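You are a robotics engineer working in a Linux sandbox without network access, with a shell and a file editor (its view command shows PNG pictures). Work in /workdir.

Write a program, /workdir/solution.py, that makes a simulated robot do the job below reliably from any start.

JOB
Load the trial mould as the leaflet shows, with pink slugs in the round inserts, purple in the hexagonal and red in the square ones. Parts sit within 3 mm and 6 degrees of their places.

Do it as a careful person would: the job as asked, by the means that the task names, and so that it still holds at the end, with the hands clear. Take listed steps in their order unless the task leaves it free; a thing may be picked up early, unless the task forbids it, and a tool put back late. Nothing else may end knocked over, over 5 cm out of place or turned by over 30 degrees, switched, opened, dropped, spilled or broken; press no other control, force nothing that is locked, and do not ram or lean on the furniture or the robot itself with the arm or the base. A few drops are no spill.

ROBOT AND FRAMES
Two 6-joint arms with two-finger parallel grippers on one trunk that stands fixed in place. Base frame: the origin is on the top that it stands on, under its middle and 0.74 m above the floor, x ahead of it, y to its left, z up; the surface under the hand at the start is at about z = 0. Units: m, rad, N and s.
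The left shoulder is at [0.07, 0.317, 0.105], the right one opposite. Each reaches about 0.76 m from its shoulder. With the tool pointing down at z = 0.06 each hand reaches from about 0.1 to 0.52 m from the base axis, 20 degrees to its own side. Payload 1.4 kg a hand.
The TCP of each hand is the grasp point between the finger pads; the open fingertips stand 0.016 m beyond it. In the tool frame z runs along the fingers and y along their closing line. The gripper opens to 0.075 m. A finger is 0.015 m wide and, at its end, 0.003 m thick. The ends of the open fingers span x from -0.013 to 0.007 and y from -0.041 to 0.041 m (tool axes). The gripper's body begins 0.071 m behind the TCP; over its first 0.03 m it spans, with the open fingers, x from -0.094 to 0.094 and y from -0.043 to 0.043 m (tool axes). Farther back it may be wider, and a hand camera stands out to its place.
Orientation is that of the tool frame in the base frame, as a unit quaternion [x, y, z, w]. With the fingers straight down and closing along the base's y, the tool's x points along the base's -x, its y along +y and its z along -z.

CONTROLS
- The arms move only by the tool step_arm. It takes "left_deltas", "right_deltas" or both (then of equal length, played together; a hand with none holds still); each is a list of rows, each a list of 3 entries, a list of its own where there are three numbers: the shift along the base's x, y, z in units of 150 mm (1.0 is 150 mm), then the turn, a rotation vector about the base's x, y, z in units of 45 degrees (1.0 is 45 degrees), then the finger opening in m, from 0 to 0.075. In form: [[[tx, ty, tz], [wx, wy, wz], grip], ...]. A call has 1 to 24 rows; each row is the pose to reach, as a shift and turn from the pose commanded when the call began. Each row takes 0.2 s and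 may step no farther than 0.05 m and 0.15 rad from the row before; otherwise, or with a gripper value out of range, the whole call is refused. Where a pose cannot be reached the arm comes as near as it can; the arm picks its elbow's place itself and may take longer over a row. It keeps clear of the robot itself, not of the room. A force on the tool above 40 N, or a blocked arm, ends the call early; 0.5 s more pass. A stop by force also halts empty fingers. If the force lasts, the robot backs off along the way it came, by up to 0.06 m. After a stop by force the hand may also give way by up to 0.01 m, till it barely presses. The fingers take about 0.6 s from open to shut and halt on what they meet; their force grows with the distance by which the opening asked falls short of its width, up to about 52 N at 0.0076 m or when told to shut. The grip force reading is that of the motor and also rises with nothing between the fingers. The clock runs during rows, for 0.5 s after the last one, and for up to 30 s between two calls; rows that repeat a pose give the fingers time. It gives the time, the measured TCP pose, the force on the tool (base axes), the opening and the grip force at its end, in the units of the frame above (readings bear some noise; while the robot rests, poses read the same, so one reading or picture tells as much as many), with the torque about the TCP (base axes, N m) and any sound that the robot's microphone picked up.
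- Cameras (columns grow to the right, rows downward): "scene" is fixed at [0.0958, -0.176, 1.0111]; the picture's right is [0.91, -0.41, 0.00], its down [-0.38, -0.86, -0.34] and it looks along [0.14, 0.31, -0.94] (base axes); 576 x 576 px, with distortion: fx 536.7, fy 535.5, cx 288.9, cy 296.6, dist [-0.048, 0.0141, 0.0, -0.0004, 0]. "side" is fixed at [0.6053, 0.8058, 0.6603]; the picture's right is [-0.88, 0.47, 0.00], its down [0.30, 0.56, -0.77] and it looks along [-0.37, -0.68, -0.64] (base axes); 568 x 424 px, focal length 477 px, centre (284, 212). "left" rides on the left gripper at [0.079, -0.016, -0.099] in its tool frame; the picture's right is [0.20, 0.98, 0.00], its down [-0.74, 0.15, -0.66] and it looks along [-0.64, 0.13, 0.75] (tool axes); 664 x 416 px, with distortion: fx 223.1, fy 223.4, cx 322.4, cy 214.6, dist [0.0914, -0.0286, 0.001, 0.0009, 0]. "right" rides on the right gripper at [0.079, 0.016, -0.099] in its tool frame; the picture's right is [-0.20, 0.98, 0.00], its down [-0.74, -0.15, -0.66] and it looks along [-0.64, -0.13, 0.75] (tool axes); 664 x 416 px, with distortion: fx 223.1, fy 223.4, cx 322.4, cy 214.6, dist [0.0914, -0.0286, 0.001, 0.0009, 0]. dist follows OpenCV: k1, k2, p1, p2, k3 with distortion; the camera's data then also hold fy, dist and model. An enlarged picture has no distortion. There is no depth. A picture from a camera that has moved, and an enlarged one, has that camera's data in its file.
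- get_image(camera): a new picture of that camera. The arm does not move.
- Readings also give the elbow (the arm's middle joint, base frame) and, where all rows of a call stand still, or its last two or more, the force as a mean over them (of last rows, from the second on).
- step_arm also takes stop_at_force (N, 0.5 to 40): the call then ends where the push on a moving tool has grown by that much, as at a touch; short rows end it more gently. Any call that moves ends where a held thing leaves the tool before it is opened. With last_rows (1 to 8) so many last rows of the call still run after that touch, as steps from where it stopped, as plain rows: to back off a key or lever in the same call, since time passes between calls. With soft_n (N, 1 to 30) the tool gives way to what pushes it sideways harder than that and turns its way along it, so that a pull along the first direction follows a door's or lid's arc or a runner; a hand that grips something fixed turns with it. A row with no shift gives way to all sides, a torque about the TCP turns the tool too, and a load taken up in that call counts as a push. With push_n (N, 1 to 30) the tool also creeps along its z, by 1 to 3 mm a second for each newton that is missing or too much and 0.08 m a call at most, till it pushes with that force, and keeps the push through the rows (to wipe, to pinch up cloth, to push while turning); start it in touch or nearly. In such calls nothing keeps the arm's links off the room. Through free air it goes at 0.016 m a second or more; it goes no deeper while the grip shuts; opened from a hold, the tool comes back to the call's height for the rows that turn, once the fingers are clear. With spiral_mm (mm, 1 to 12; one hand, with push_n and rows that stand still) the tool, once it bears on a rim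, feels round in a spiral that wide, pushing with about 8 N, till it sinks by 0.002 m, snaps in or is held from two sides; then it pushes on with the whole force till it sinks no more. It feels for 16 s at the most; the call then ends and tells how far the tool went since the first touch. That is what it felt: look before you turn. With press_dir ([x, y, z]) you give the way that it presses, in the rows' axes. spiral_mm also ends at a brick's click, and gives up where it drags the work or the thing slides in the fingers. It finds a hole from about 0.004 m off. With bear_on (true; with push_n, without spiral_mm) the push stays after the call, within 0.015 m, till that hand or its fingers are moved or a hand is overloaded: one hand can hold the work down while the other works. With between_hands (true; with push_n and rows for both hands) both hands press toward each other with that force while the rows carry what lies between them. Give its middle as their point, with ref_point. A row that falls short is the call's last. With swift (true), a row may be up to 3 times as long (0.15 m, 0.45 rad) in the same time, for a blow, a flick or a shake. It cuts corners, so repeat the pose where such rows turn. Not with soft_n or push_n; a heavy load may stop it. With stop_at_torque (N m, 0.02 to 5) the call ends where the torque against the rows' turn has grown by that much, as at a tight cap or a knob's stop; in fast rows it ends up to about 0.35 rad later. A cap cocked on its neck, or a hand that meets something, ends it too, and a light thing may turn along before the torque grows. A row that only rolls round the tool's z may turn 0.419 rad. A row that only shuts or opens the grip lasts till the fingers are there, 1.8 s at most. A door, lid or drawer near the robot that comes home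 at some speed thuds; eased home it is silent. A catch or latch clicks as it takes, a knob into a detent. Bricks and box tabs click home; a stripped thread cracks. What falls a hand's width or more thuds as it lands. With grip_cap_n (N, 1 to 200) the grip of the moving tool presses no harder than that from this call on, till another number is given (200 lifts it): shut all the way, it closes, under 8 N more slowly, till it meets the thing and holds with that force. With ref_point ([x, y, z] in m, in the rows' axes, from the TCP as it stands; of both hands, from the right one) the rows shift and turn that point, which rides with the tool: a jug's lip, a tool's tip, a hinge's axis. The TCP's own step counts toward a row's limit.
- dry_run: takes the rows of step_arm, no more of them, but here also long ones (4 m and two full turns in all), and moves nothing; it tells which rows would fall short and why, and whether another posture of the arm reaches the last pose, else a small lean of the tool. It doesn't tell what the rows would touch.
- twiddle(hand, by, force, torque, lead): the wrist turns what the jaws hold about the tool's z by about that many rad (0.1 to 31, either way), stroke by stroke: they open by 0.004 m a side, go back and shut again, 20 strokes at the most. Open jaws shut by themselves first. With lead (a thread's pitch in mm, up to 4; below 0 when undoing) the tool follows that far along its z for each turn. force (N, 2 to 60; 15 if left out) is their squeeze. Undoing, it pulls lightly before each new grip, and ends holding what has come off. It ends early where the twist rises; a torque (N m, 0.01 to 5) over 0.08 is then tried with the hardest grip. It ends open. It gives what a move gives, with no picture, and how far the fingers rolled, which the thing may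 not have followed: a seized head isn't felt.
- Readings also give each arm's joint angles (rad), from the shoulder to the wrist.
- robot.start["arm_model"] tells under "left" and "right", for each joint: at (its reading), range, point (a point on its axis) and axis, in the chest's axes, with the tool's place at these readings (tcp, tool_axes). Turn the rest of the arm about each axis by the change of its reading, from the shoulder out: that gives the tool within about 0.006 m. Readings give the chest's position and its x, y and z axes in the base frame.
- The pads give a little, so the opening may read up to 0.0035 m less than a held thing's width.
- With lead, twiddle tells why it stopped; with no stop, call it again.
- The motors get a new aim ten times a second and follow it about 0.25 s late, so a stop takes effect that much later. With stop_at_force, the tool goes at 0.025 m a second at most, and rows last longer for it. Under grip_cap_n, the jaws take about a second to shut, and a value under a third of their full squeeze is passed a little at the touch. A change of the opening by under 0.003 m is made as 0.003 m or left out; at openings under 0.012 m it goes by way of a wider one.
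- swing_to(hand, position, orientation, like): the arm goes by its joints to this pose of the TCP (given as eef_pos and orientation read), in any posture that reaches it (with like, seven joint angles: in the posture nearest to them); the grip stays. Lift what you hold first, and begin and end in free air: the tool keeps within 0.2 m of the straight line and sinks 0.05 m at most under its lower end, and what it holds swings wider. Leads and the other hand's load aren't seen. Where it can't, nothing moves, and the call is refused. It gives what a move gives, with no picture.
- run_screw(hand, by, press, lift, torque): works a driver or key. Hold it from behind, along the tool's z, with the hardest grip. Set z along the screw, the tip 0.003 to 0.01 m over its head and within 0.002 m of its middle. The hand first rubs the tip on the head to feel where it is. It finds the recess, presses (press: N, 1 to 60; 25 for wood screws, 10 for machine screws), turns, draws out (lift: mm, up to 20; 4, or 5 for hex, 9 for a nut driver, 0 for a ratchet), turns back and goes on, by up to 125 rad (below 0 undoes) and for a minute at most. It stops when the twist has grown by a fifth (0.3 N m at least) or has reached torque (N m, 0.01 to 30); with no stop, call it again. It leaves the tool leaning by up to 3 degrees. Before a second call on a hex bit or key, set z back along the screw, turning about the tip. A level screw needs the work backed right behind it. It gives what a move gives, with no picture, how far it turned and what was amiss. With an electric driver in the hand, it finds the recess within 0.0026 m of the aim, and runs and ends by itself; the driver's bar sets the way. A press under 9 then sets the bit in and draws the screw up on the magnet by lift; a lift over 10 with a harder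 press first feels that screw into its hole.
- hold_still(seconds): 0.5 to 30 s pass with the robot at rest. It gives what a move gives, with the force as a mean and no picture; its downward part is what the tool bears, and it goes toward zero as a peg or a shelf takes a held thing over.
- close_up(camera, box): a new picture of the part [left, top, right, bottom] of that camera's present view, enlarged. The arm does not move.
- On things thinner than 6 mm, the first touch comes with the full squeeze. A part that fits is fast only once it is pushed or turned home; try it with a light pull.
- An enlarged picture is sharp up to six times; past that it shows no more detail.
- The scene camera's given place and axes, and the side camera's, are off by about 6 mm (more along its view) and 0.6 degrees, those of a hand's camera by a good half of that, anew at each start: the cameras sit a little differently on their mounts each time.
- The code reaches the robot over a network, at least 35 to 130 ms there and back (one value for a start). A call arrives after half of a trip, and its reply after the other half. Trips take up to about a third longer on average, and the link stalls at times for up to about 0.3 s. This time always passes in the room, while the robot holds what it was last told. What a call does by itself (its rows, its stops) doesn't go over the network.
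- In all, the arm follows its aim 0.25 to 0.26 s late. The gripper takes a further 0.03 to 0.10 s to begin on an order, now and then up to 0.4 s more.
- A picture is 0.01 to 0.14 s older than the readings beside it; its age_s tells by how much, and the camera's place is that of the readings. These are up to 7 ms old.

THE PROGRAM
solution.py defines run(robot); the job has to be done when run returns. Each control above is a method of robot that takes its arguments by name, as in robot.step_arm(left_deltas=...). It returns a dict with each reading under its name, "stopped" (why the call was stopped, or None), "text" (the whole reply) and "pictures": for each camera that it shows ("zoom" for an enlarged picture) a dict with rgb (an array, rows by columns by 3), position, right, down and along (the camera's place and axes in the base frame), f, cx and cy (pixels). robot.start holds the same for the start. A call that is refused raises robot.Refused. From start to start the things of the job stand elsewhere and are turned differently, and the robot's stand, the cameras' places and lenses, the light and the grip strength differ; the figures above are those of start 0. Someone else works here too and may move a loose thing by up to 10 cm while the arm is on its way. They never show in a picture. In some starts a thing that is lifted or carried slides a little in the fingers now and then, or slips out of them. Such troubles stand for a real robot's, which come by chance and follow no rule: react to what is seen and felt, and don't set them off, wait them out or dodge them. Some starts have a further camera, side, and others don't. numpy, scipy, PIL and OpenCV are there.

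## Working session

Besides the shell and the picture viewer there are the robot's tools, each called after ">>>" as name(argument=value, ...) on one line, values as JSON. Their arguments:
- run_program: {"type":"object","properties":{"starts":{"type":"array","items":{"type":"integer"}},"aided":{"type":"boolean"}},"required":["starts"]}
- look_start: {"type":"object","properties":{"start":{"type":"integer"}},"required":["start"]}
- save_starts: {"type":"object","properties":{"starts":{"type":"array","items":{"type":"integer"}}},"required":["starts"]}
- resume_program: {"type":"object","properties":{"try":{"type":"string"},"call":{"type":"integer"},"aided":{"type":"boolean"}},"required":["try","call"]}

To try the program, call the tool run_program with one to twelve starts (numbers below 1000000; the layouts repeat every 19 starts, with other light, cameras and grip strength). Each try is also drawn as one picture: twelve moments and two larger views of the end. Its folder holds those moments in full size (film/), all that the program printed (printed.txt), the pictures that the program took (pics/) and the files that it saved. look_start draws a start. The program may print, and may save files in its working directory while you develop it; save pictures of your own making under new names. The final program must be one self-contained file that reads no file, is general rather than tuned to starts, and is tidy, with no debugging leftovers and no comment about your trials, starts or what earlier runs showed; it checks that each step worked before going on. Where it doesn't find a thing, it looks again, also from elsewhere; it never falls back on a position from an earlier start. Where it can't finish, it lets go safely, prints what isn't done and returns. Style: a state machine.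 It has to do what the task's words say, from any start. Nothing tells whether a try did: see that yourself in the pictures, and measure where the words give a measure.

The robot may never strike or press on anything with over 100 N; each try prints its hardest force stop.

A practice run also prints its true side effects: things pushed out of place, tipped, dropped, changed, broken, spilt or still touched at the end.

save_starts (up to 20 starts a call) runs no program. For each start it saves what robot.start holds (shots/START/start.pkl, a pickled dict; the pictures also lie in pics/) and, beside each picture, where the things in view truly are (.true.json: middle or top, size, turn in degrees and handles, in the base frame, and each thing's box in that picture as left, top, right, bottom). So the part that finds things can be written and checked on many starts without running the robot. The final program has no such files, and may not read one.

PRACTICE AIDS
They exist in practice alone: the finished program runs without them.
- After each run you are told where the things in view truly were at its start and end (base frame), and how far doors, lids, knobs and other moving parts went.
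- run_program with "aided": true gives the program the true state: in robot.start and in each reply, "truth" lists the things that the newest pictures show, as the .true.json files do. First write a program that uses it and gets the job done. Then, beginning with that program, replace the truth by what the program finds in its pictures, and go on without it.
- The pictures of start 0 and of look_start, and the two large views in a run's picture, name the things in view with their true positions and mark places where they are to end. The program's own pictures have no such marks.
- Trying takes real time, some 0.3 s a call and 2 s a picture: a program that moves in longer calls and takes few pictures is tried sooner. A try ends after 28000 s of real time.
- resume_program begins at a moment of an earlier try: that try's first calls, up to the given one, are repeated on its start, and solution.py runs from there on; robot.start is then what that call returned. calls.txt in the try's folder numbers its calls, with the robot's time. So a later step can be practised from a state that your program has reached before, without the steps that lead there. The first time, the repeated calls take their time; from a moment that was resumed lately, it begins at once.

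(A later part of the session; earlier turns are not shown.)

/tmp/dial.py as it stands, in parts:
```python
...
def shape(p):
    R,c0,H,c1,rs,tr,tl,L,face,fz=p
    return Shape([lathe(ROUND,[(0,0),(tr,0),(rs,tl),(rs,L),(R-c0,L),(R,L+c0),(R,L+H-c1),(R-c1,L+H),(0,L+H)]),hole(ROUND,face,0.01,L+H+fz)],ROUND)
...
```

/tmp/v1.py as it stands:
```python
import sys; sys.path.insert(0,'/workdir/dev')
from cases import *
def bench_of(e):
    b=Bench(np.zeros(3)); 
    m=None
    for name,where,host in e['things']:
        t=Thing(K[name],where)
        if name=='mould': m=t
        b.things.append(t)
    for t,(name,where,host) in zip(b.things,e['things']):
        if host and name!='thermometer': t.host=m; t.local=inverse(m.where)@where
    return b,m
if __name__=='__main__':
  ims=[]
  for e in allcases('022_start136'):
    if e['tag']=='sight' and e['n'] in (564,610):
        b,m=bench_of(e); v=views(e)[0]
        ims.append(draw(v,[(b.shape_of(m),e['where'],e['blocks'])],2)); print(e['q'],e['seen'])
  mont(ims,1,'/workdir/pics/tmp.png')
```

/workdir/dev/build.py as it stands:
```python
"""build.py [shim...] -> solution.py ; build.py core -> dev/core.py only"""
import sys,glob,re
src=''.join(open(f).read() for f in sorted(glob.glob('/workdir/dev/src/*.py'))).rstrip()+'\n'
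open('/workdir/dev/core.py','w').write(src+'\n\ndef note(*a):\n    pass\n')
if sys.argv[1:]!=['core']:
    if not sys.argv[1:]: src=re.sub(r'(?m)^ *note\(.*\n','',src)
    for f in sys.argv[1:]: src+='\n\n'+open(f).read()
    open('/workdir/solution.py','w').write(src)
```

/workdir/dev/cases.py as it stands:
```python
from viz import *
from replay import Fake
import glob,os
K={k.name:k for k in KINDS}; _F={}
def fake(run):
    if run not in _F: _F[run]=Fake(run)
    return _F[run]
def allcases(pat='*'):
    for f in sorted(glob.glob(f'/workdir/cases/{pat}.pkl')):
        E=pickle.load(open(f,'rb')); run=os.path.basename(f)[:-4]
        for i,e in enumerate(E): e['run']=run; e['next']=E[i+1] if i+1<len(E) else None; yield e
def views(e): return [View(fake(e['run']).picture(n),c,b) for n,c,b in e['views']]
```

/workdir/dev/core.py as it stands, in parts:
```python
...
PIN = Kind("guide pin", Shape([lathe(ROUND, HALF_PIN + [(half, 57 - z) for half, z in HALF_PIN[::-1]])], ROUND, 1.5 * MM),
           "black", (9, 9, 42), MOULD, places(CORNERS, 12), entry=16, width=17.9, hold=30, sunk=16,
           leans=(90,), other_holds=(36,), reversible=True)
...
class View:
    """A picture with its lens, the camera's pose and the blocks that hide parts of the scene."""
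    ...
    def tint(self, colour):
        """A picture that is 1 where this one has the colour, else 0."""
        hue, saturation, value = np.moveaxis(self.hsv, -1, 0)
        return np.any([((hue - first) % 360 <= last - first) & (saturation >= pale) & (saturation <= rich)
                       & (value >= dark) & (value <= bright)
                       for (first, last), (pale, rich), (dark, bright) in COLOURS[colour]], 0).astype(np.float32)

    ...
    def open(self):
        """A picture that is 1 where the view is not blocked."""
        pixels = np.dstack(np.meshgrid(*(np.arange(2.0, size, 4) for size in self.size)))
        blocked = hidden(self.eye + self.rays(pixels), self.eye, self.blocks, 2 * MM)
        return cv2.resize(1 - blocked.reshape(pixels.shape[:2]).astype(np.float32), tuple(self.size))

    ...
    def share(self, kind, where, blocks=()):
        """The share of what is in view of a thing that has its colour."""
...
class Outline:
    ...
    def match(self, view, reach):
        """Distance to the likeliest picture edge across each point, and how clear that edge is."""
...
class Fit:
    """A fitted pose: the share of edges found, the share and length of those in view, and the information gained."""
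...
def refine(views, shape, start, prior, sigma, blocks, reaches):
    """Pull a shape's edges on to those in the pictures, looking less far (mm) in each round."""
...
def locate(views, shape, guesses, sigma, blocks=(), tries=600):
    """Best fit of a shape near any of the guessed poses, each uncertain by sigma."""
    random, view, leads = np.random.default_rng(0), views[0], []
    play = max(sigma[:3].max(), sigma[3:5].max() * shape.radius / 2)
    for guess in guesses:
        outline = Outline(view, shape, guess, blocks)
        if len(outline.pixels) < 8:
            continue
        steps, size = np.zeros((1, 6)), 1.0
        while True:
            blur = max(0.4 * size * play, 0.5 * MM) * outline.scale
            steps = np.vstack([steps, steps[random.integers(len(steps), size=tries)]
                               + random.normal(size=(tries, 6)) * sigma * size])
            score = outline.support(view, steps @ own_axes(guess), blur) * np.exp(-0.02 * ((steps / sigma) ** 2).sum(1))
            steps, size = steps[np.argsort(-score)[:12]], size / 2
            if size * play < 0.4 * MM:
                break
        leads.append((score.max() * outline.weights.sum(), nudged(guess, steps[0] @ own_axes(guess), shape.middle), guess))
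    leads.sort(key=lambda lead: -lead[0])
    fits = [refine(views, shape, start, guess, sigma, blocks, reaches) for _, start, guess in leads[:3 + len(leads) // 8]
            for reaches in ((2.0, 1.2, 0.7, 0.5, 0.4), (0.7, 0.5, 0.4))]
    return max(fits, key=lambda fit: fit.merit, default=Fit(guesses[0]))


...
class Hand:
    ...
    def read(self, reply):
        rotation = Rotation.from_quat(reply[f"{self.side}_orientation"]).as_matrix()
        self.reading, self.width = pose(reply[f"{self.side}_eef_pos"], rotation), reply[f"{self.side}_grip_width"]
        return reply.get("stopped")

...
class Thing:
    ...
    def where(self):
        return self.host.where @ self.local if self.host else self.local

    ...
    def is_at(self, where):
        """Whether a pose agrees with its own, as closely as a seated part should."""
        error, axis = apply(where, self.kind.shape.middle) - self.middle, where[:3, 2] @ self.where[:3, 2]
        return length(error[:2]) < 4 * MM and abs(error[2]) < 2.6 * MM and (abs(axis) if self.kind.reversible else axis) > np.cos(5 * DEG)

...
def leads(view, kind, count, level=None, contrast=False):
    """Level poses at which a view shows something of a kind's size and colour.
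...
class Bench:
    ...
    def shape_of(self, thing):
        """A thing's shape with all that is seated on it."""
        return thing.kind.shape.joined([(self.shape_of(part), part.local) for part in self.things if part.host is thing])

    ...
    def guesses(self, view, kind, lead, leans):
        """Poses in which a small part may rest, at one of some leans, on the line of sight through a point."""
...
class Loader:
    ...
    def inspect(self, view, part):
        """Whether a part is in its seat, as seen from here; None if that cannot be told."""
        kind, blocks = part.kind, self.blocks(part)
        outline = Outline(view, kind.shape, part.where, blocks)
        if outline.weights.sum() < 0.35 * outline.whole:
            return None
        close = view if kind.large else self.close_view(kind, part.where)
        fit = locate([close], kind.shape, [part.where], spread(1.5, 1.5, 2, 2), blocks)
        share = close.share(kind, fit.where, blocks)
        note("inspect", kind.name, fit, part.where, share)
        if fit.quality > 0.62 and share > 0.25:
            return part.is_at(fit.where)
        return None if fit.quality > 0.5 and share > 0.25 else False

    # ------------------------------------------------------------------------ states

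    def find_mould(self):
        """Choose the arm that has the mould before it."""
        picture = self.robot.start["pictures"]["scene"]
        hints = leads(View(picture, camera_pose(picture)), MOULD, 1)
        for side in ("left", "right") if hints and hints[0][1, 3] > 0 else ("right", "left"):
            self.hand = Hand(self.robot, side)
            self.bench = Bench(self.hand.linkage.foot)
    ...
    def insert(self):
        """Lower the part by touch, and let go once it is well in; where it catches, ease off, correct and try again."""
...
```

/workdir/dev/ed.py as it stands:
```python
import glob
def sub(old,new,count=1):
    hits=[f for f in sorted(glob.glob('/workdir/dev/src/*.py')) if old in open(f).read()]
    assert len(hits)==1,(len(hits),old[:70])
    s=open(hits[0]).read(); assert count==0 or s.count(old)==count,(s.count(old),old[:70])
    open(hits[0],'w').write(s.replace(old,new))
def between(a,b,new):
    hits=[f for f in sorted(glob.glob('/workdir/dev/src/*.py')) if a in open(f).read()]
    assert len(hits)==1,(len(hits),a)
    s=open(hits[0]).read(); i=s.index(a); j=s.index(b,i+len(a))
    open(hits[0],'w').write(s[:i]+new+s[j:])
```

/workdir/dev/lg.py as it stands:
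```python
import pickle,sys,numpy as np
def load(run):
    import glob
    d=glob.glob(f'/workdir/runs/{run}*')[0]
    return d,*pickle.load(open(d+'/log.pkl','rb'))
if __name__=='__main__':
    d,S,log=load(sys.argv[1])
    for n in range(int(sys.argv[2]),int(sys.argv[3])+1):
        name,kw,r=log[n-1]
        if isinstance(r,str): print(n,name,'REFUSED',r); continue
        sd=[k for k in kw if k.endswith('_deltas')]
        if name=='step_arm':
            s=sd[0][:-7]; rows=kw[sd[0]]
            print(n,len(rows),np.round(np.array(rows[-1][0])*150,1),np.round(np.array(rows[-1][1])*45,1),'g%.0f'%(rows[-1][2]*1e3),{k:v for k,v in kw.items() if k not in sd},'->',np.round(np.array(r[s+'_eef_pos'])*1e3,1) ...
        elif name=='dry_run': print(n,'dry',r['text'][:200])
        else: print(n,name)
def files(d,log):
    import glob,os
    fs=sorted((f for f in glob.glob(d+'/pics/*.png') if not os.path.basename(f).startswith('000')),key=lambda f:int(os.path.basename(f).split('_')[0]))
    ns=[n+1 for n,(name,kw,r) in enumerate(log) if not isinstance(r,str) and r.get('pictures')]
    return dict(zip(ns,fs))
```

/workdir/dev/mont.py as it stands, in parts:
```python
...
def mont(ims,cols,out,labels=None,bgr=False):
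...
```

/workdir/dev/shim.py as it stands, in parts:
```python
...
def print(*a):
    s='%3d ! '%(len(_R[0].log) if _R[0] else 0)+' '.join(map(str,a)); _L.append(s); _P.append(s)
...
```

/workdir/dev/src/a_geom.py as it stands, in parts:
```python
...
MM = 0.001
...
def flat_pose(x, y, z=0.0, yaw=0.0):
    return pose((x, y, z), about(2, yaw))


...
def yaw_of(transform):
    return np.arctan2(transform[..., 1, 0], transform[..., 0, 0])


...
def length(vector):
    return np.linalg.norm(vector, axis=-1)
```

View /workdir/pics/tmp.png

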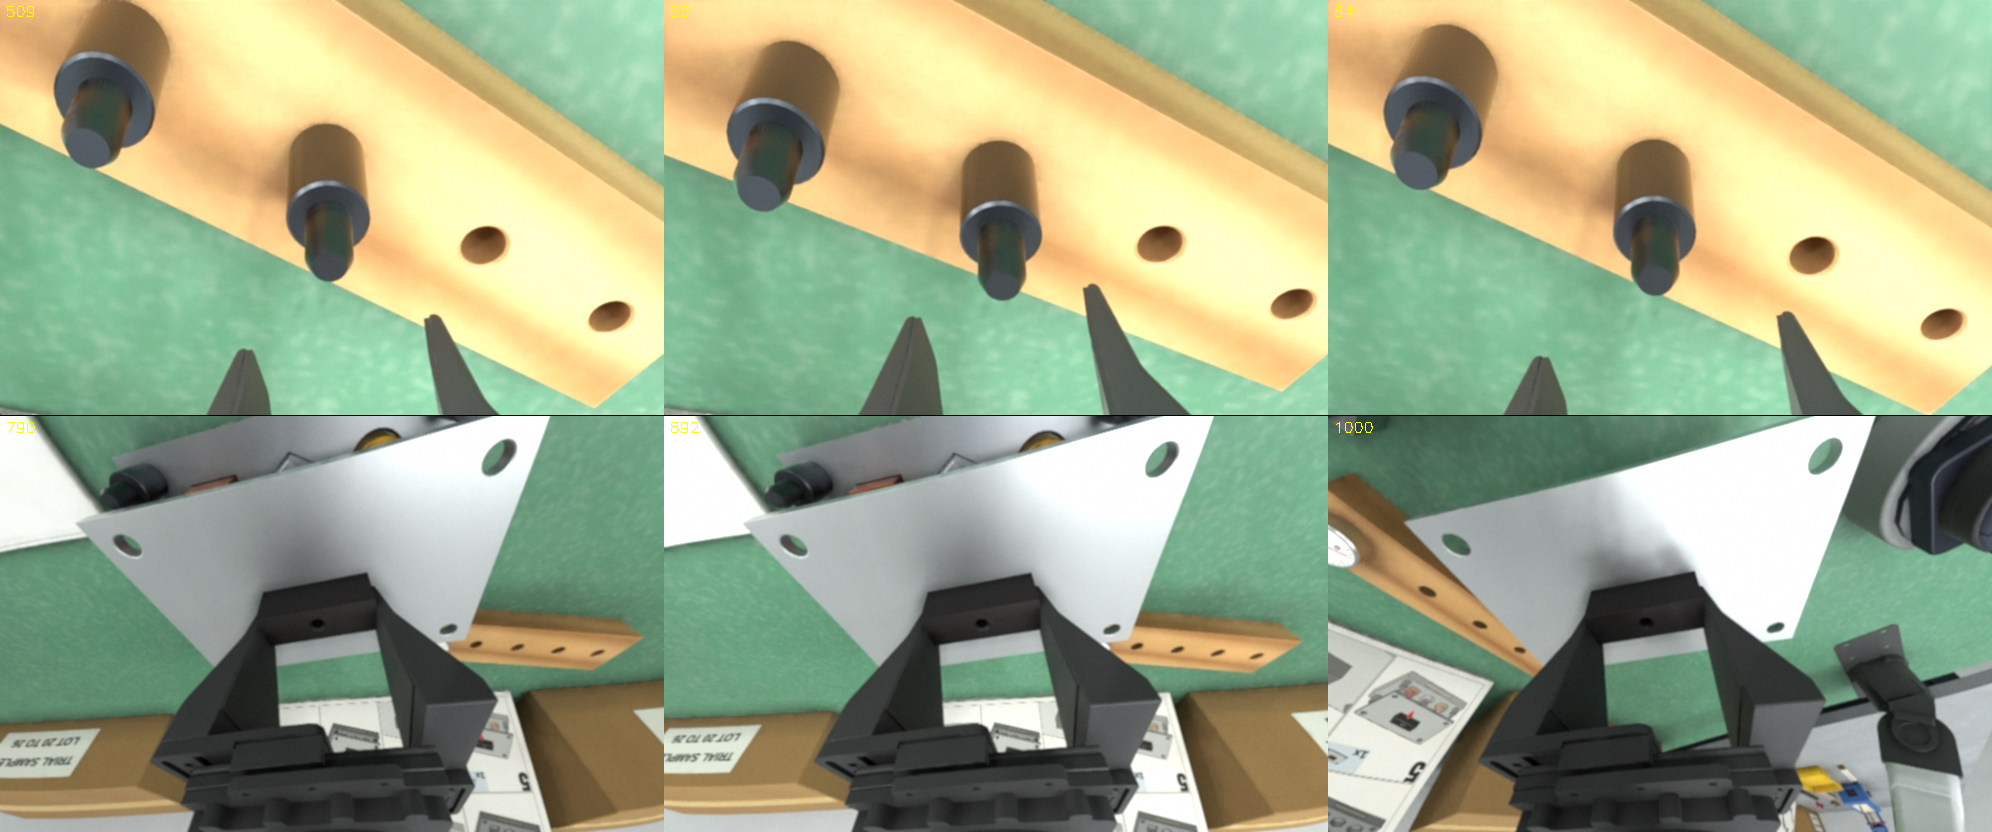

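```bash
cd /workdir && export OMP_NUM_THREADS=1 OPENBLAS_NUM_THREADS=1; (UPTO=1008 nohup python dev/cap.py 027_start410 > /tmp/c410.txt 2>&1 &); cat dev/qstat.py; python - <<'EOF'
import re,glob,numpy as np,collections
D=collections.defaultdict(list)
for f in sorted(glob.glob('/workdir/runs/02[2-7]*/notes.txt')):
    run=f.split('/')[3]; R=collections.defaultdict(list)
    for l in open(f):
        m=re.match(r' *\d+  (pick|inspect|recognise) (.*?) q([\d.]+) s([\d.]+) c([\d.]+)',l)
        if m and float(m[3])>.74: R[m[1],m[2]].append(float(m[5]))
    for k,v in R.items(): D[k].append((np.median(v),min(v),run[4:]))
for k in sorted(D,key=lambda k:k[::-1]):
    v=sorted(D[k]); print(k,len(v),' '.join('%.2f/%.2f(%s)'%(a,b,r[5:]) for a,b,r in v[:5]),' med %.2f'%np.median([a for a,_,_ in v]))
EOF
```

```text
"""qstat.py BATCH... : distribution of fit qualities by state, tag and kind"""
import sys,glob,re,numpy as np,collections
D=collections.defaultdict(list)
for b in sys.argv[1:]:
  for f in glob.glob(f'/workdir/runs/{b}*/notes.txt'):
    st=part=''
    for l in open(f):
        m=re.match(r' *\d+ ([A-Z_]+) (.*) t=',l)
        if m: st,part=m.groups(); continue
        m=re.match(r' *(\d+)  (\w+) (.*) q([\d.]+) s([\d.]+) c([\d.]+)',l)
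        if m and m[2]!='recognise':
            if m[2]=='inspect' and float(m[4])<0.4: continue
            key=(st,m[2],m[3],(part.split()[-1] if m[2]=='sight' and part else ''))
            D[key].append((float(m[4]),float(m[5]),float(m[6]),f.split('/')[3][-3:]+':'+m[1]))
for k,v in sorted(D.items()):
    v.sort(); q=np.array([x[0] for x in v]); c=np.array([x[2] for x in v])
    print('%-48s n%4d q %.2f %.2f %.2f  c %.2f %.2f'%(' '.join(k),len(v),*np.percentile(q,[0,5,50]),*np.percentile(c,[0,5])),[f'{x[3]}={x[0]}' for x in v[:3]])
('inspect', 'guide pin') 57 0.39/0.09(316) 0.41/0.14(335) 0.46/0.33(143) 0.48/0.12(410) 0.50/0.39(400)  med 0.77
('pick', 'guide pin') 57 0.24/0.13(410) 0.28/0.22(316) 0.30/0.28(143) 0.42/0.26(409) 0.43/0.32(315)  med 0.88
('recognise', 'guide pin') 58 0.23/0.09(410) 0.29/0.16(335) 0.29/0.22(316) 0.40/0.26(409) 0.42/0.18(337)  med 0.88
('inspect', 'hexagonal insert') 57 0.79/0.77(312) 0.82/0.80(338) 0.82/0.82(311) 0.82/0.79(300) 0.83/0.81(402)  med 0.87
('pick', 'hexagonal insert') 58 0.54/0.47(322) 0.55/0.36(338) 0.55/0.37(300) 0.57/0.47(148) 0.57/0.57(316)  med 0.62
('recognise', 'hexagonal insert') 58 0.40/0.36(300) 0.40/0.36(338) 0.41/0.37(319) 0.41/0.36(148) 0.44/0.44(407)  med 0.58
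('inspect', 'lid') 44 0.91/0.91(333) 0.91/0.91(339) 0.92/0.90(340) 0.93/0.91(335) 0.93/0.92(336)  med 0.95
('pick', 'lid') 55 0.80/0.77(311) 0.83/0.82(317) 0.84/0.84(313) 0.85/0.83(322) 0.86/0.83(406)  med 0.89
('recognise', 'lid') 50 0.75/0.75(400) 0.76/0.76(305) 0.76/0.76(311) 0.77/0.72(340) 0.77/0.76(141)  med 0.82
('recognise', 'mould') 43 0.67/0.67(311) 0.78/0.78(133) 0.78/0.78(304) 0.78/0.78(304) 0.79/0.79(342)  med 0.90
('inspect', 'pink slug') 57 0.26/0.13(410) 0.30/0.18(335) 0.31/0.18(337) 0.31/0.24(316) 0.31/0.26(411)  med 1.00
('pick', 'pink slug') 57 0.88/0.68(311) 0.98/0.97(132) 0.99/0.96(138) 1.00/0.87(339) 1.00/0.91(308)  med 1.00
('recognise', 'pink slug') 58 0.69/0.50(311) 0.99/0.03(316) 0.99/0.96(308) 0.99/0.98(405) 0.99/0.99(139)  med 1.00
('inspect', 'purple slug') 57 0.97/0.97(407) 0.98/0.98(141) 0.98/0.98(310) 0.98/0.98(311) 0.98/0.98(144)  med 0.99
('pick', 'purple slug') 57 0.71/0.61(407) 0.71/0.65(311) 0.78/0.73(333) 0.80/0.73(322) 0.84/0.78(317)  med 0.94
('recognise', 'purple slug') 58 0.66/0.64(311) 0.76/0.70(407) 0.82/0.82(333) 0.86/0.84(322) 0.88/0.83(338)  med 0.95
('recognise', 'rack') 58 0.56/0.50(311) 0.76/0.66(148) 0.78/0.72(300) 0.81/0.75(307) 0.81/0.81(320)  med 0.89
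('inspect', 'red slug') 57 0.99/0.99(402) 0.99/0.99(404) 1.00/0.99(331) 1.00/0.99(332) 1.00/0.99(334)  med 1.00
('pick', 'red slug') 57 0.93/0.91(305) 0.94/0.90(334) 0.94/0.92(337) 0.94/0.92(404) 0.94/0.93(139)  med 0.96
('recognise', 'red slug') 58 0.93/0.90(148) 0.93/0.92(300) 0.94/0.94(138) 0.94/0.94(404) 0.95/0.93(143)  med 0.97
('inspect', 'round insert') 58 0.52/0.50(340) 0.56/0.53(330) 0.60/0.43(342) 0.60/0.59(311) 0.61/0.59(309)  med 0.66
('pick', 'round insert') 58 0.64/0.60(311) 0.66/0.52(407) 0.67/0.61(340) 0.67/0.50(330) 0.69/0.66(308)  med 0.74
('recognise', 'round insert') 58 0.68/0.60(335) 0.70/0.57(340) 0.71/0.65(317) 0.72/0.65(330) 0.72/0.69(311)  med 0.79
('inspect', 'square insert') 58 0.62/0.52(305) 0.63/0.62(141) 0.64/0.53(404) 0.64/0.54(133) 0.64/0.55(301)  med 0.76
('pick', 'square insert') 58 0.67/0.62(334) 0.72/0.72(403) 0.73/0.70(337) 0.74/0.69(138) 0.75/0.72(410)  med 0.95
('recognise', 'square insert') 58 0.64/0.36(312) 0.65/0.60(334) 0.65/0.59(306) 0.69/0.61(410) 0.69/0.63(315)  med 0.86
('inspect', 'thermometer') 52 0.87/0.87(311) 0.90/0.90(139) 0.90/0.90(318) 0.90/0.90(340) 0.91/0.91(339)  med 0.94
('pick', 'thermometer') 48 0.69/0.69(311) 0.72/0.72(133) 0.72/0.72(302) 0.74/0.74(301) 0.75/0.75(132)  med 0.78
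('recognise', 'thermometer') 58 0.61/0.61(407) 0.62/0.62(141) 0.62/0.62(312) 0.63/0.62(319) 0.66/0.64(338)  med 0.70
('recognise', 'tray') 55 0.79/0.31(315) 0.82/0.57(312) 0.83/0.33(332) 0.83/0.66(404) 0.84/0.73(334)  med 0.92
```

```bash
cd /workdir && python - <<'EOF'
import re,glob,sys,cv2,numpy as np
sys.path.insert(0,'dev')
from lg import *; from mont import mont
ims=[];labs=[]
for run in ['027_start410','026_start335','026_start337','025_start316','027_start411','023_start311']:
    d,S,log=load(run); F=files(d,log); L=open(d+'/notes.txt').read().split('\n')
    for pat in ('inspect pink slug','inspect guide pin','pick guide pin'):
        c=[(float(m[3]),int(m[1]),m[2]) for l in L if (m:=re.match(r' *(\d+)  '+pat+r' q([\d.]+) s[\d.]+ c([\d.]+)',l)) and float(m[2])>.7]
        c.sort()
        for s,n,q in (c[0],c[-1]):
            im=cv2.imread(F[n]); h,w=im.shape[:2]; ims.append(cv2.resize(im[:,w//2-h//2:w//2+h//2],(300,300),interpolation=cv2.INTER_AREA)); labs.append(f'{run[9:]}:{n} q{q} c{s}')
mont(ims,6,'pics/tmp.png',labels=labs,bgr=True)
EOF
```

```text
(no output)
```

View /workdir/pics/tmp.png

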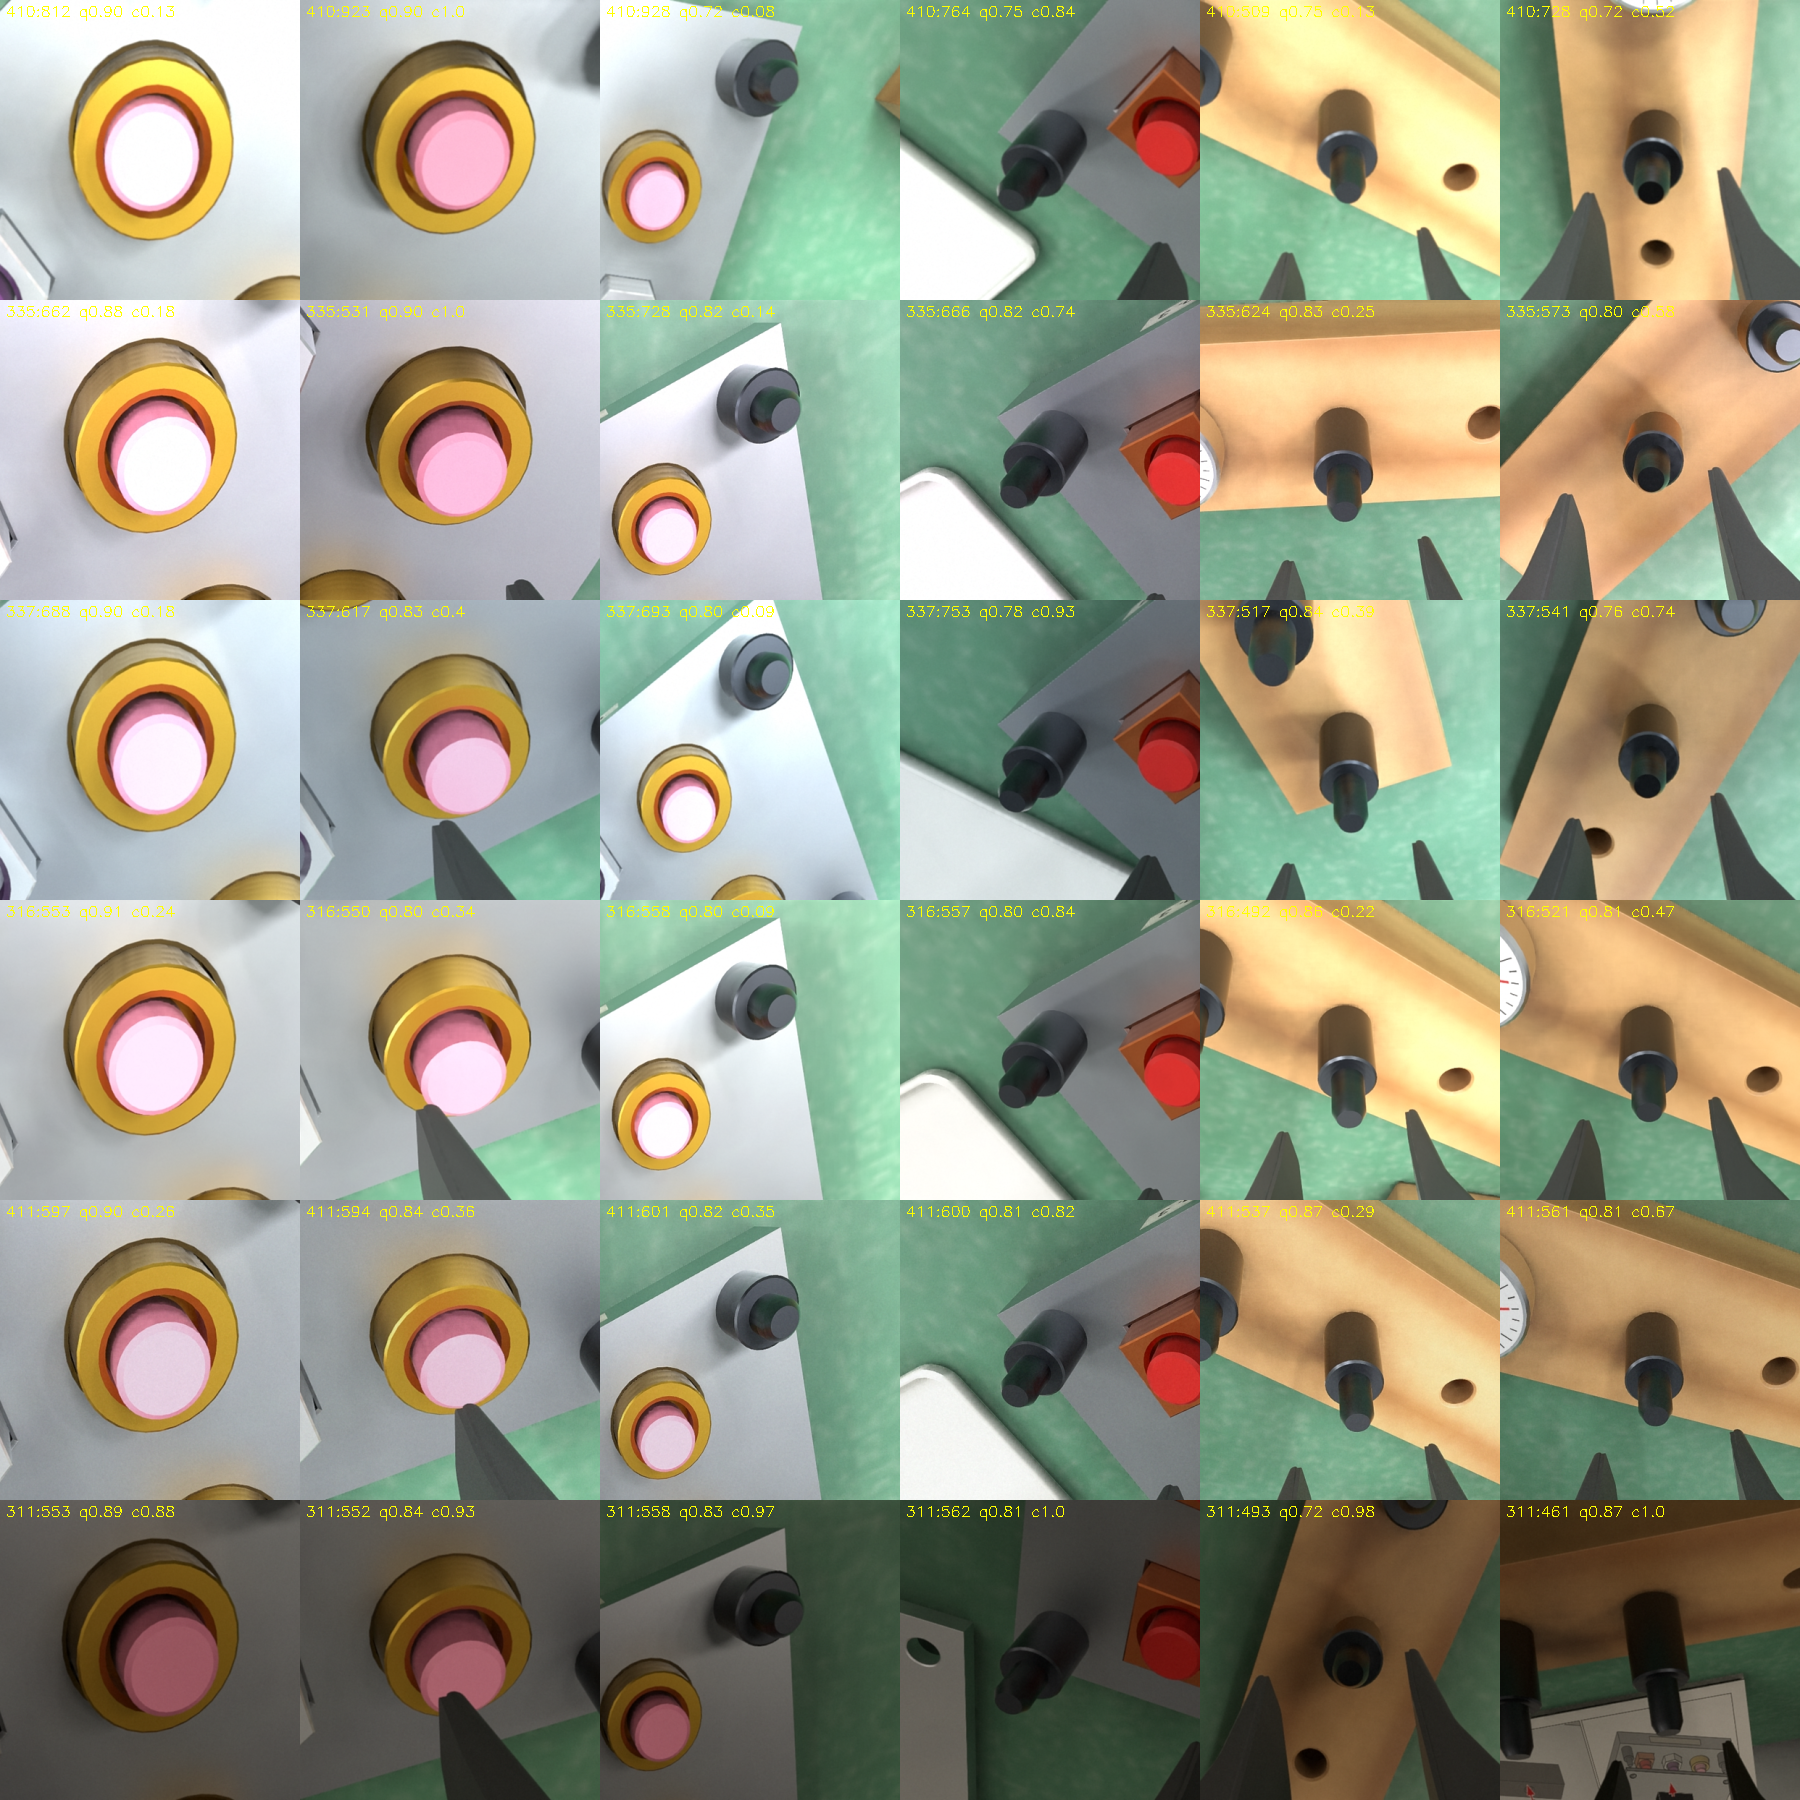

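```bash
cd /workdir && python dev/qstat.py 022 023 025 027 | cut -c1-175; cat /tmp/c410.txt
```

```text
ALIGN hold guide pin                             n 423 q 0.67 0.78 0.87  c 0.00 0.00 ['136:462=0.67', '311:506=0.67', '405:434=0.71']
ALIGN hold hexagonal insert                      n 205 q 0.61 0.74 0.83  c 0.00 0.00 ['307:279=0.61', '136:204=0.63', '410:234=0.69']
ALIGN hold lid                                   n 104 q 0.71 0.74 0.84  c 0.00 0.00 ['410:1005=0.71', '410:786=0.72', '410:888=0.73']
ALIGN hold pink slug                             n 204 q 0.81 0.87 0.92  c 0.00 0.00 ['410:418=0.81', '133:289=0.83', '321:490=0.84']
ALIGN hold purple slug                           n 200 q 0.81 0.89 0.94  c 0.00 0.00 ['148:399=0.81', '148:396=0.85', '141:416=0.85']
ALIGN hold red slug                              n 201 q 0.80 0.87 0.92  c 0.00 0.00 ['148:353=0.8', '141:298=0.84', '307:433=0.84']
ALIGN hold round insert                          n 207 q 0.80 0.84 0.89  c 0.00 0.00 ['307:332=0.8', '141:189=0.81', '321:368=0.81']
ALIGN hold square insert                         n 200 q 0.74 0.84 0.90  c 0.00 0.00 ['141:260=0.74', '321:240=0.78', '407:326=0.79']
ALIGN hold thermometer                           n  95 q 0.81 0.86 0.91  c 0.00 0.00 ['148:582=0.81', '307:708=0.82', '307:711=0.83']
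ALIGN sight lid thermometer                      n  95 q 0.71 0.81 0.88  c 0.00 0.00 ['321:740=0.71', '408:578=0.72', '321:737=0.73']
ALIGN sight mould insert                         n 612 q 0.60 0.66 0.73  c 0.00 0.00 ['401:233=0.6', '307:309=0.61', '410:289=0.62']
ALIGN sight mould lid                            n 104 q 0.35 0.44 0.68  c 0.00 0.00 ['410:790=0.35', '410:892=0.35', '410:890=0.41']
ALIGN sight mould pin                            n 423 q 0.52 0.61 0.69  c 0.00 0.00 ['302:536=0.52', '303:509=0.57', '311:530=0.58']
ALIGN sight mould slug                           n 605 q 0.54 0.62 0.69  c 0.00 0.00 ['401:430=0.54', '132:348=0.57', '405:357=0.58']
CALIBRATE learn mould                            n 322 q 0.63 0.68 0.75  c 0.00 0.00 ['405:23=0.63', '141:26=0.64', '321:8=0.64']
CARRY hold guide pin                             n 182 q 0.66 0.78 0.88  c 0.00 0.00 ['136:455=0.66', '405:424=0.69', '307:577=0.7']
CARRY hold hexagonal insert                      n  92 q 0.61 0.66 0.78  c 0.00 0.00 ['138:142=0.61', '303:205=0.64', '405:143=0.64']
CARRY hold lid                                   n  50 q 0.67 0.67 0.77  c 0.00 0.00 ['410:1000=0.67', '410:780=0.67', '410:883=0.67']
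CARRY hold pink slug                             n  91 q 0.80 0.84 0.89  c 0.00 0.00 ['307:378=0.8', '405:328=0.81', '303:327=0.82']
CARRY hold purple slug                           n  90 q 0.80 0.88 0.93  c 0.00 0.00 ['407:468=0.8', '141:411=0.84', '312:414=0.85']
CARRY hold red slug                              n  90 q 0.90 0.91 0.93  c 0.00 0.00 ['141:362=0.9', '314:347=0.9', '303:305=0.9']
CARRY hold round insert                          n  93 q 0.82 0.85 0.91  c 0.00 0.00 ['304:224=0.82', '311:142=0.83', '311:261=0.83']
CARRY hold square insert                         n  96 q 0.39 0.86 0.90  c 0.00 0.00 ['144:236=0.39', '141:253=0.72', '321:187=0.83']
CARRY hold thermometer                           n  46 q 0.79 0.82 0.87  c 0.00 0.00 ['310:700=0.79', '402:671=0.8', '405:562=0.82']
CHECK check guide pin                            n 180 q 0.69 0.75 0.87  c 0.00 0.00 ['407:584=0.69', '307:645=0.72', '307:517=0.73']
CHECK check hexagonal insert                     n  92 q 0.61 0.69 0.79  c 0.00 0.00 ['410:193=0.61', '410:242=0.62', '405:155=0.66']
CHECK check lid                                  n  50 q 0.73 0.76 0.88  c 0.00 0.00 ['410:798=0.73', '410:1011=0.74', '410:900=0.74']
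CHECK check pink slug                            n  91 q 0.79 0.81 0.85  c 0.00 0.00 ['407:380=0.79', '141:399=0.8', '321:418=0.8']
CHECK check purple slug                          n  90 q 0.72 0.76 0.81  c 0.00 0.00 ['311:325=0.72', '311:426=0.73', '405:317=0.75']
CHECK check red slug                             n  90 q 0.75 0.76 0.84  c 0.00 0.00 ['307:441=0.75', '408:368=0.75', '410:322=0.75']
CHECK check round insert                         n  93 q 0.68 0.79 0.86  c 0.00 0.00 ['304:281=0.68', '307:338=0.76', '133:223=0.77']
CHECK check square insert                        n  93 q 0.72 0.79 0.88  c 0.00 0.00 ['301:188=0.72', '132:210=0.74', '403:266=0.78']
CHECK check thermometer                          n  45 q 0.67 0.71 0.84  c 0.00 0.00 ['307:715=0.67', '144:651=0.68', '139:623=0.71']
PICK pick guide pin                              n 363 q 0.63 0.74 0.84  c 0.13 0.29 ['307:523=0.63', '307:521=0.65', '405:417=0.65']
PICK pick hexagonal insert                       n 188 q 0.18 0.72 0.83  c 0.00 0.51 ['317:146=0.18', '410:222=0.68', '410:172=0.68']
PICK pick lid                                    n 101 q 0.69 0.73 0.79  c 0.77 0.84 ['410:994=0.69', '405:537=0.69', '410:878=0.7']
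PICK pick pink slug                              n 190 q 0.28 0.78 0.85  c 0.00 0.96 ['400:382=0.28', '302:364=0.3', '308:319=0.42']
PICK pick purple slug                            n 180 q 0.83 0.85 0.89  c 0.61 0.80 ['148:387=0.83', '321:500=0.84', '410:352=0.85']
PICK pick red slug                               n 187 q 0.84 0.86 0.90  c 0.73 0.93 ['141:356=0.84', '306:348=0.85', '403:338=0.86']
PICK pick round insert                           n 204 q 0.04 0.76 0.82  c 0.00 0.65 ['138:211=0.04', '321:298=0.07', '307:320=0.72']
PICK pick square insert                          n 209 q 0.04 0.76 0.86  c 0.00 0.72 ['407:273=0.04', '401:193=0.06', '304:182=0.11']
PICK pick thermometer                            n  96 q 0.64 0.67 0.83  c 0.69 0.72 ['138:566=0.64', '306:561=0.64', '307:698=0.66']
REVIEW inspect guide pin                         n 225 q 0.70 0.74 0.85  c 0.08 0.35 ['321:670=0.7', '313:561=0.71', '306:534=0.71']
REVIEW inspect hexagonal insert                  n 200 q 0.40 0.43 0.77  c 0.71 0.82 ['401:208=0.4', '310:204=0.4', '307:223=0.4']
REVIEW inspect lid                               n  57 q 0.40 0.41 0.76  c 0.56 0.59 ['136:682=0.4', '305:531=0.4', '320:527=0.41']
REVIEW inspect pink slug                         n 140 q 0.41 0.80 0.89  c 0.00 0.14 ['308:332=0.41', '302:378=0.42', '400:397=0.42']
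REVIEW inspect purple slug                       n 124 q 0.74 0.75 0.82  c 0.97 0.98 ['141:542=0.74', '405:520=0.74', '307:544=0.75']
REVIEW inspect red slug                          n 127 q 0.69 0.73 0.81  c 0.99 1.00 ['307:655=0.69', '400:396=0.7', '313:614=0.71']
REVIEW inspect round insert                      n 204 q 0.40 0.40 0.87  c 0.00 0.00 ['404:91=0.4', '138:225=0.4', '304:197=0.4']
REVIEW inspect square insert                     n 213 q 0.40 0.45 0.85  c 0.00 0.00 ['304:272=0.4', '301:203=0.41', '301:197=0.42']
REVIEW inspect thermometer                       n  45 q 0.76 0.81 0.88  c 0.87 0.90 ['144:655=0.76', '305:581=0.77', '138:590=0.8']
REVIEW sight mould                               n 256 q 0.27 0.64 0.70  c 0.00 0.00 ['410:801=0.27', '410:903=0.28', '307:648=0.61']
SURVEY learn mould                               n 414 q 0.00 0.00 0.76  c 0.00 0.00 ['132:101=0.0', '133:70=0.0', '136:102=0.0']
```

```bash
cd /workdir && python - <<'EOF'
import re,glob
for f in sorted(glob.glob('/workdir/runs/02[2-7]*/notes.txt')):
    st=''; out=[]
    for l in open(f):
        m=re.match(r' *\d+ ([A-Z_]+) (.*) t=',l)
        if m: st=m[1]+' '+m[2]; continue
        if st=='ALIGN lid':
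            m=re.match(r' *(\d+)  sight mould q([\d.]+) s([\d.]+).* d\((\S+) (\S+) \S+ (\S+)\)',l)
            if m: out.append('%s:q%s s%s d%s,%s'%m.groups()[:5])
        if st=='INSERT lid' and ' left ' in l: out.append('L%.0f'%float(l.split()[2]))
    if out and (len(out)>3 or min(float(o.split('q')[1][:4]) for o in out if 'q' in o)<.58): print(f.split('/')[3],' | '.join(out))
EOF
cat /tmp/c410.txt
```

```text
022_start136 564:q0.44 s0.08 d2.2,-0.9 | 608:q0.51 s0.08 d2.0,-2.0 | 610:q0.50 s0.08 d-0.2,-0.2 | 654:q0.51 s0.08 d2.0,-0.9 | 656:q0.49 s0.09 d0.2,-0.7 | 702:q0.51 s0.09 d2.3,-1.4 | 704:q0.51 s0.09 d0.0,-0.0 | L2
022_start141 567:q0.63 s0.10 d1.5,1.1 | 569:q0.63 s0.10 d-0.2,0.5 | L18 | L2
023_start306 551:q0.56 s0.09 d1.6,0.2 | 553:q0.61 s0.09 d-0.2,0.4 | L0
023_start307 681:q0.41 s0.09 d2.4,-0.4 | 683:q0.51 s0.08 d-1.0,-0.2 | L16 | L15 | L2
026_start330 753:q0.52 s0.12 d1.0,-0.6 | 755:q0.58 s0.11 d0.3,0.9 | L1
026_start337 711:q0.58 s0.10 d1.0,-0.4 | 713:q0.60 s0.10 d-0.3,-0.4 | 773:q0.68 s0.10 d0.2,-0.4 | 775:q0.67 s0.10 d0.1,-0.2 | L1
026_start339 913:q0.57 s0.09 d1.2,-0.4 | 915:q0.67 s0.09 d-0.4,-0.8 | L1
026_start342 775:q0.75 s0.14 d2.3,-0.5 | 777:q0.81 s0.11 d-0.1,-0.9 | 835:q0.76 s0.11 d1.5,-0.8 | 837:q0.78 s0.10 d-0.4,-0.7 | L2
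027_start401 604:q0.55 s0.09 d1.5,-1.0 | 606:q0.58 s0.09 d-0.3,0.2 | L1
027_start405 545:q0.56 s0.13 d1.0,0.0 | 547:q0.57 s0.12 d-0.1,-0.4 | L1
027_start407 620:q0.68 s0.09 d0.9,1.1 | 622:q0.68 s0.09 d-0.4,-0.3 | 624:q0.66 s0.09 d-0.1,0.4 | L2
027_start410 784:q0.53 s0.09 d0.4,-0.0 | 786:q0.46 s0.06 d9.2,1.5 | 788:q0.42 s0.06 d9.0,1.4 | 790:q0.35 s0.06 d6.3,2.7 | 886:q0.55 s0.09 d-0.8,-0.8 | 888:q0.45 s0.06 d7.8,2.2 | 890:q0.41 s0.06 d8.7,1.7 | 892:q0.35 s0.06 d7.7,5.6 | 1003:q0.50 s0.08 d-0.5,-0.9 | 1005:q0.62 s0.09 d0.1,-0.1 | L1
```

```bash
cd /workdir && cat > /tmp/e5.py <<'EOF'
import sys; sys.path.insert(0,'/workdir/dev')
from ed import *
sub('''        hue, saturation, value = np.moveaxis(self.hsv, -1, 0)
''','''        hue, saturation, value = np.moveaxis(self.hsv, -1, 0)
        if colour == "black":       # it is glossy, and mirrors bright surroundings
            value = value / max(np.median(value) / 0.42, 1)
''')
between('''        if fit.quality > 0.62 and share > 0.25:
            return part.is_at''','''    # ------------------------------------------------------------------------ states''','''        clear, coloured = fit.quality > 0.62, share > 0.25
        if clear and part.is_at(fit.where):
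            return coloured or None
        return None if coloured and not clear and fit.quality > 0.5 else False

''')
sub('''    fits = [refine(views, shape, start, guess, sigma, blocks, reaches) for _, start, guess in leads[:3 + len(leads) // 8]
            for reaches in ((2.0, 1.2, 0.7, 0.5, 0.4), (0.7, 0.5, 0.4))]
''','''    starts = [lead[1:] for lead in leads[:3 + len(leads) // 8]] + [(guesses[0], guesses[0])]
    fits = [refine(views, shape, start, guess, sigma, blocks, reaches) for start, guess in starts
            for reaches in ((2.0, 1.2, 0.7, 0.5, 0.4), (0.7, 0.5, 0.4))]
''')
sub('''    return max(fits, key=lambda fit: fit.merit, default=Fit(guesses[0]))''','''    return max(fits, key=lambda fit: fit.merit)''')
EOF
cp dev/core.py /tmp/core_old.py; python /tmp/e5.py; python dev/build.py core; sleep 420; cat /tmp/c410.txt
```

```text
027_start410 626 1008 1040
```

```bash
cd /workdir && cat > /tmp/t6.py <<'EOF'
import sys,time; sys.path.insert(0,'/tmp')
from near2 import *
from v1 import bench_of
import core_old as O
for e in allcases('027_start410'):
    if e['tag']=='sight' and e['state']=='align' and e['part']=='lid':
        b,m=bench_of(e); sh=b.shape_of(m); V=views(e)
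        for g in (e['guesses'],[flat_pose(.2018,-.3603,0,yaw_of(e['guesses'][0]))]):
            f=locate(V,sh,g,e['sigma'],e['blocks']); print(e['n'],'old q%.2f'%e['q'],e['where'][:2,3]/MM,'new q%.2f s%.2f'%(f.quality,f.seen),f.where[:2,3]/MM,end=' || ')
        print()
EOF
python /tmp/t6.py; cat > /tmp/t7.py <<'EOF'
import sys,time; sys.path.insert(0,'/tmp')
from near2 import *
import core_old as O, collections
for run in ['027_start410','026_start331','026_start333','026_start336','022_start136','014_start100','014_start102','014_start104','014_start110','023_start301']:
    S=collections.defaultdict(list); seen=set(); F=fake(run); nl=[]
    for e in allcases(run):
        if e['kind']=='guide pin' and e['tag'] in ('recognise','pick','inspect'):
            v=views(e)[0]; vo=O.View(v.picture,v.camera,v.blocks)
            S[e['q']>.7].append((vo.share(O.PIN,e['where'],e['blocks']),v.share(PIN,e['where'],e['blocks']),e['q']))
        if e['tag']=='learn' and e['state']=='survey':
            v=views(e)[0]; vo=O.View(v.picture,v.camera,v.blocks)
            T=[np.array(t['middle']) for t in F.start.get('truth',[]) if t['name']=='guide pin'] if 0 else None
            ok=lambda L:[l for l in L if length(l[:3,3]-v.eye)<.5]
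            nl.append('%d>%d'%(len(ok(O.leads(vo,O.PIN,8))),len(ok(leads(v,PIN,8)))))
    a=np.array(S[True]).reshape(-1,3); b=np.array(S[False]).reshape(-1,3)
    if len(a): print(run,'good n%d old min %.2f med %.2f new min %.2f med %.2f'%(len(a),a[:,0].min(),np.median(a[:,0]),a[:,1].min(),np.median(a[:,1])),'| bad q>.5:',b[b[:,2]>.5].round(2).tolist()[:5],' '.join(nl),flush=True)
EOF
python /tmp/t7.py
```

```text
784 old q0.53 [ 202.18 -360.46] new q0.54 s0.09 [ 202.19 -360.49] || 784 old q0.53 [ 202.18 -360.46] new q0.54 s0.09 [ 202.21 -360.53] || 
786 old q0.46 [ 211.41 -359.  ] new q0.61 s0.09 [ 201.73 -361.56] || 786 old q0.46 [ 211.41 -359.  ] new q0.61 s0.09 [ 201.73 -361.58] || 
788 old q0.42 [ 220.37 -357.58] new q0.42 s0.06 [ 220.37 -357.58] || 788 old q0.42 [ 220.37 -357.58] new q0.53 s0.09 [ 202.   -360.55] || 
790 old q0.35 [ 226.64 -354.9 ] new q0.35 s0.06 [ 226.64 -354.9 ] || 790 old q0.35 [ 226.64 -354.9 ] new q0.64 s0.11 [ 201.56 -359.9 ] || 
886 old q0.55 [ 201.56 -360.39] new q0.55 s0.08 [ 201.56 -360.37] || 886 old q0.55 [ 201.56 -360.39] new q0.55 s0.09 [ 201.56 -360.39] || 
888 old q0.45 [ 209.35 -358.2 ] new q0.59 s0.09 [ 202.17 -361.51] || 888 old q0.45 [ 209.35 -358.2 ] new q0.59 s0.09 [ 202.18 -361.49] || 
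890 old q0.41 [ 218.03 -356.45] new q0.41 s0.06 [ 218.03 -356.45] || 890 old q0.41 [ 218.03 -356.45] new q0.58 s0.09 [ 201.83 -360.32] || 
892 old q0.35 [ 225.75 -350.8 ] new q0.35 s0.06 [ 225.75 -350.8 ] || 892 old q0.35 [ 225.75 -350.8 ] new q0.59 s0.12 [ 201.74 -361.57] || 
1003 old q0.50 [ 201.9  -360.58] new q0.50 s0.08 [ 201.91 -360.57] || 1003 old q0.50 [ 201.9  -360.58] new q0.50 s0.08 [ 201.9  -360.59] || 
1005 old q0.62 [ 201.95 -360.69] new q0.62 s0.09 [ 201.95 -360.69] || 1005 old q0.62 [ 201.95 -360.69] new q0.63 s0.09 [ 201.95 -360.68] || 
027_start410 good n66 old min 0.08 med 0.28 new min 0.70 med 0.93 | bad q>.5: [[0.44, 0.95, 0.54]] 6>7 3>8 1>6 2>4 3>4 4>5 7>8 7>8 5>7
026_start331 good n20 old min 0.52 med 0.84 new min 0.75 med 0.95 | bad q>.5: [[0.71, 0.85, 0.54]] 7>8 6>7 7>7 4>6 7>5 8>8 7>8 4>7 6>8
026_start333 good n23 old min 0.39 med 0.65 new min 0.75 med 0.96 | bad q>.5: [] 7>7 8>8 5>8 3>7 4>5 6>4 7>7 7>8 8>8
026_start336 good n25 old min 0.32 med 0.82 new min 0.51 med 0.96 | bad q>.5: [] 4>8 2>7 2>8 5>4 5>6 5>6 4>6 8>8 6>6
022_start136 good n28 old min 0.47 med 0.92 new min 0.52 med 0.96 | bad q>.5: [] 7>7 5>7 3>6 1>5 4>7 5>5 6>7 6>7 6>7
014_start100 good n17 old min 0.85 med 0.90 new min 0.91 med 0.97 | bad q>.5: [] 7>7 7>7 8>8 7>7 7>7 7>7 5>7 7>8 5>6
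014_start102 good n16 old min 0.57 med 0.86 new min 0.89 med 0.97 | bad q>.5: [] 2>8 5>7 4>8 4>4 5>7 6>6 6>7 8>8 5>8
014_start104 good n16 old min 0.66 med 0.86 new min 0.92 med 0.96 | bad q>.5: [] 7>7 6>8 8>8 4>7 6>8 5>6 7>7 8>7 7>7
014_start110 good n16 old min 0.54 med 0.82 new min 0.84 med 0.96 | bad q>.5: [] 0>8 3>7 8>8 6>6 2>5 8>7 6>8 0>8 2>8
023_start301 good n4 old min 0.90 med 0.94 new min 0.95 med 0.96 | bad q>.5: [] 3>8 0>5 1>8 7>4 3>6 7>6 6>7 7>7 5>7
```

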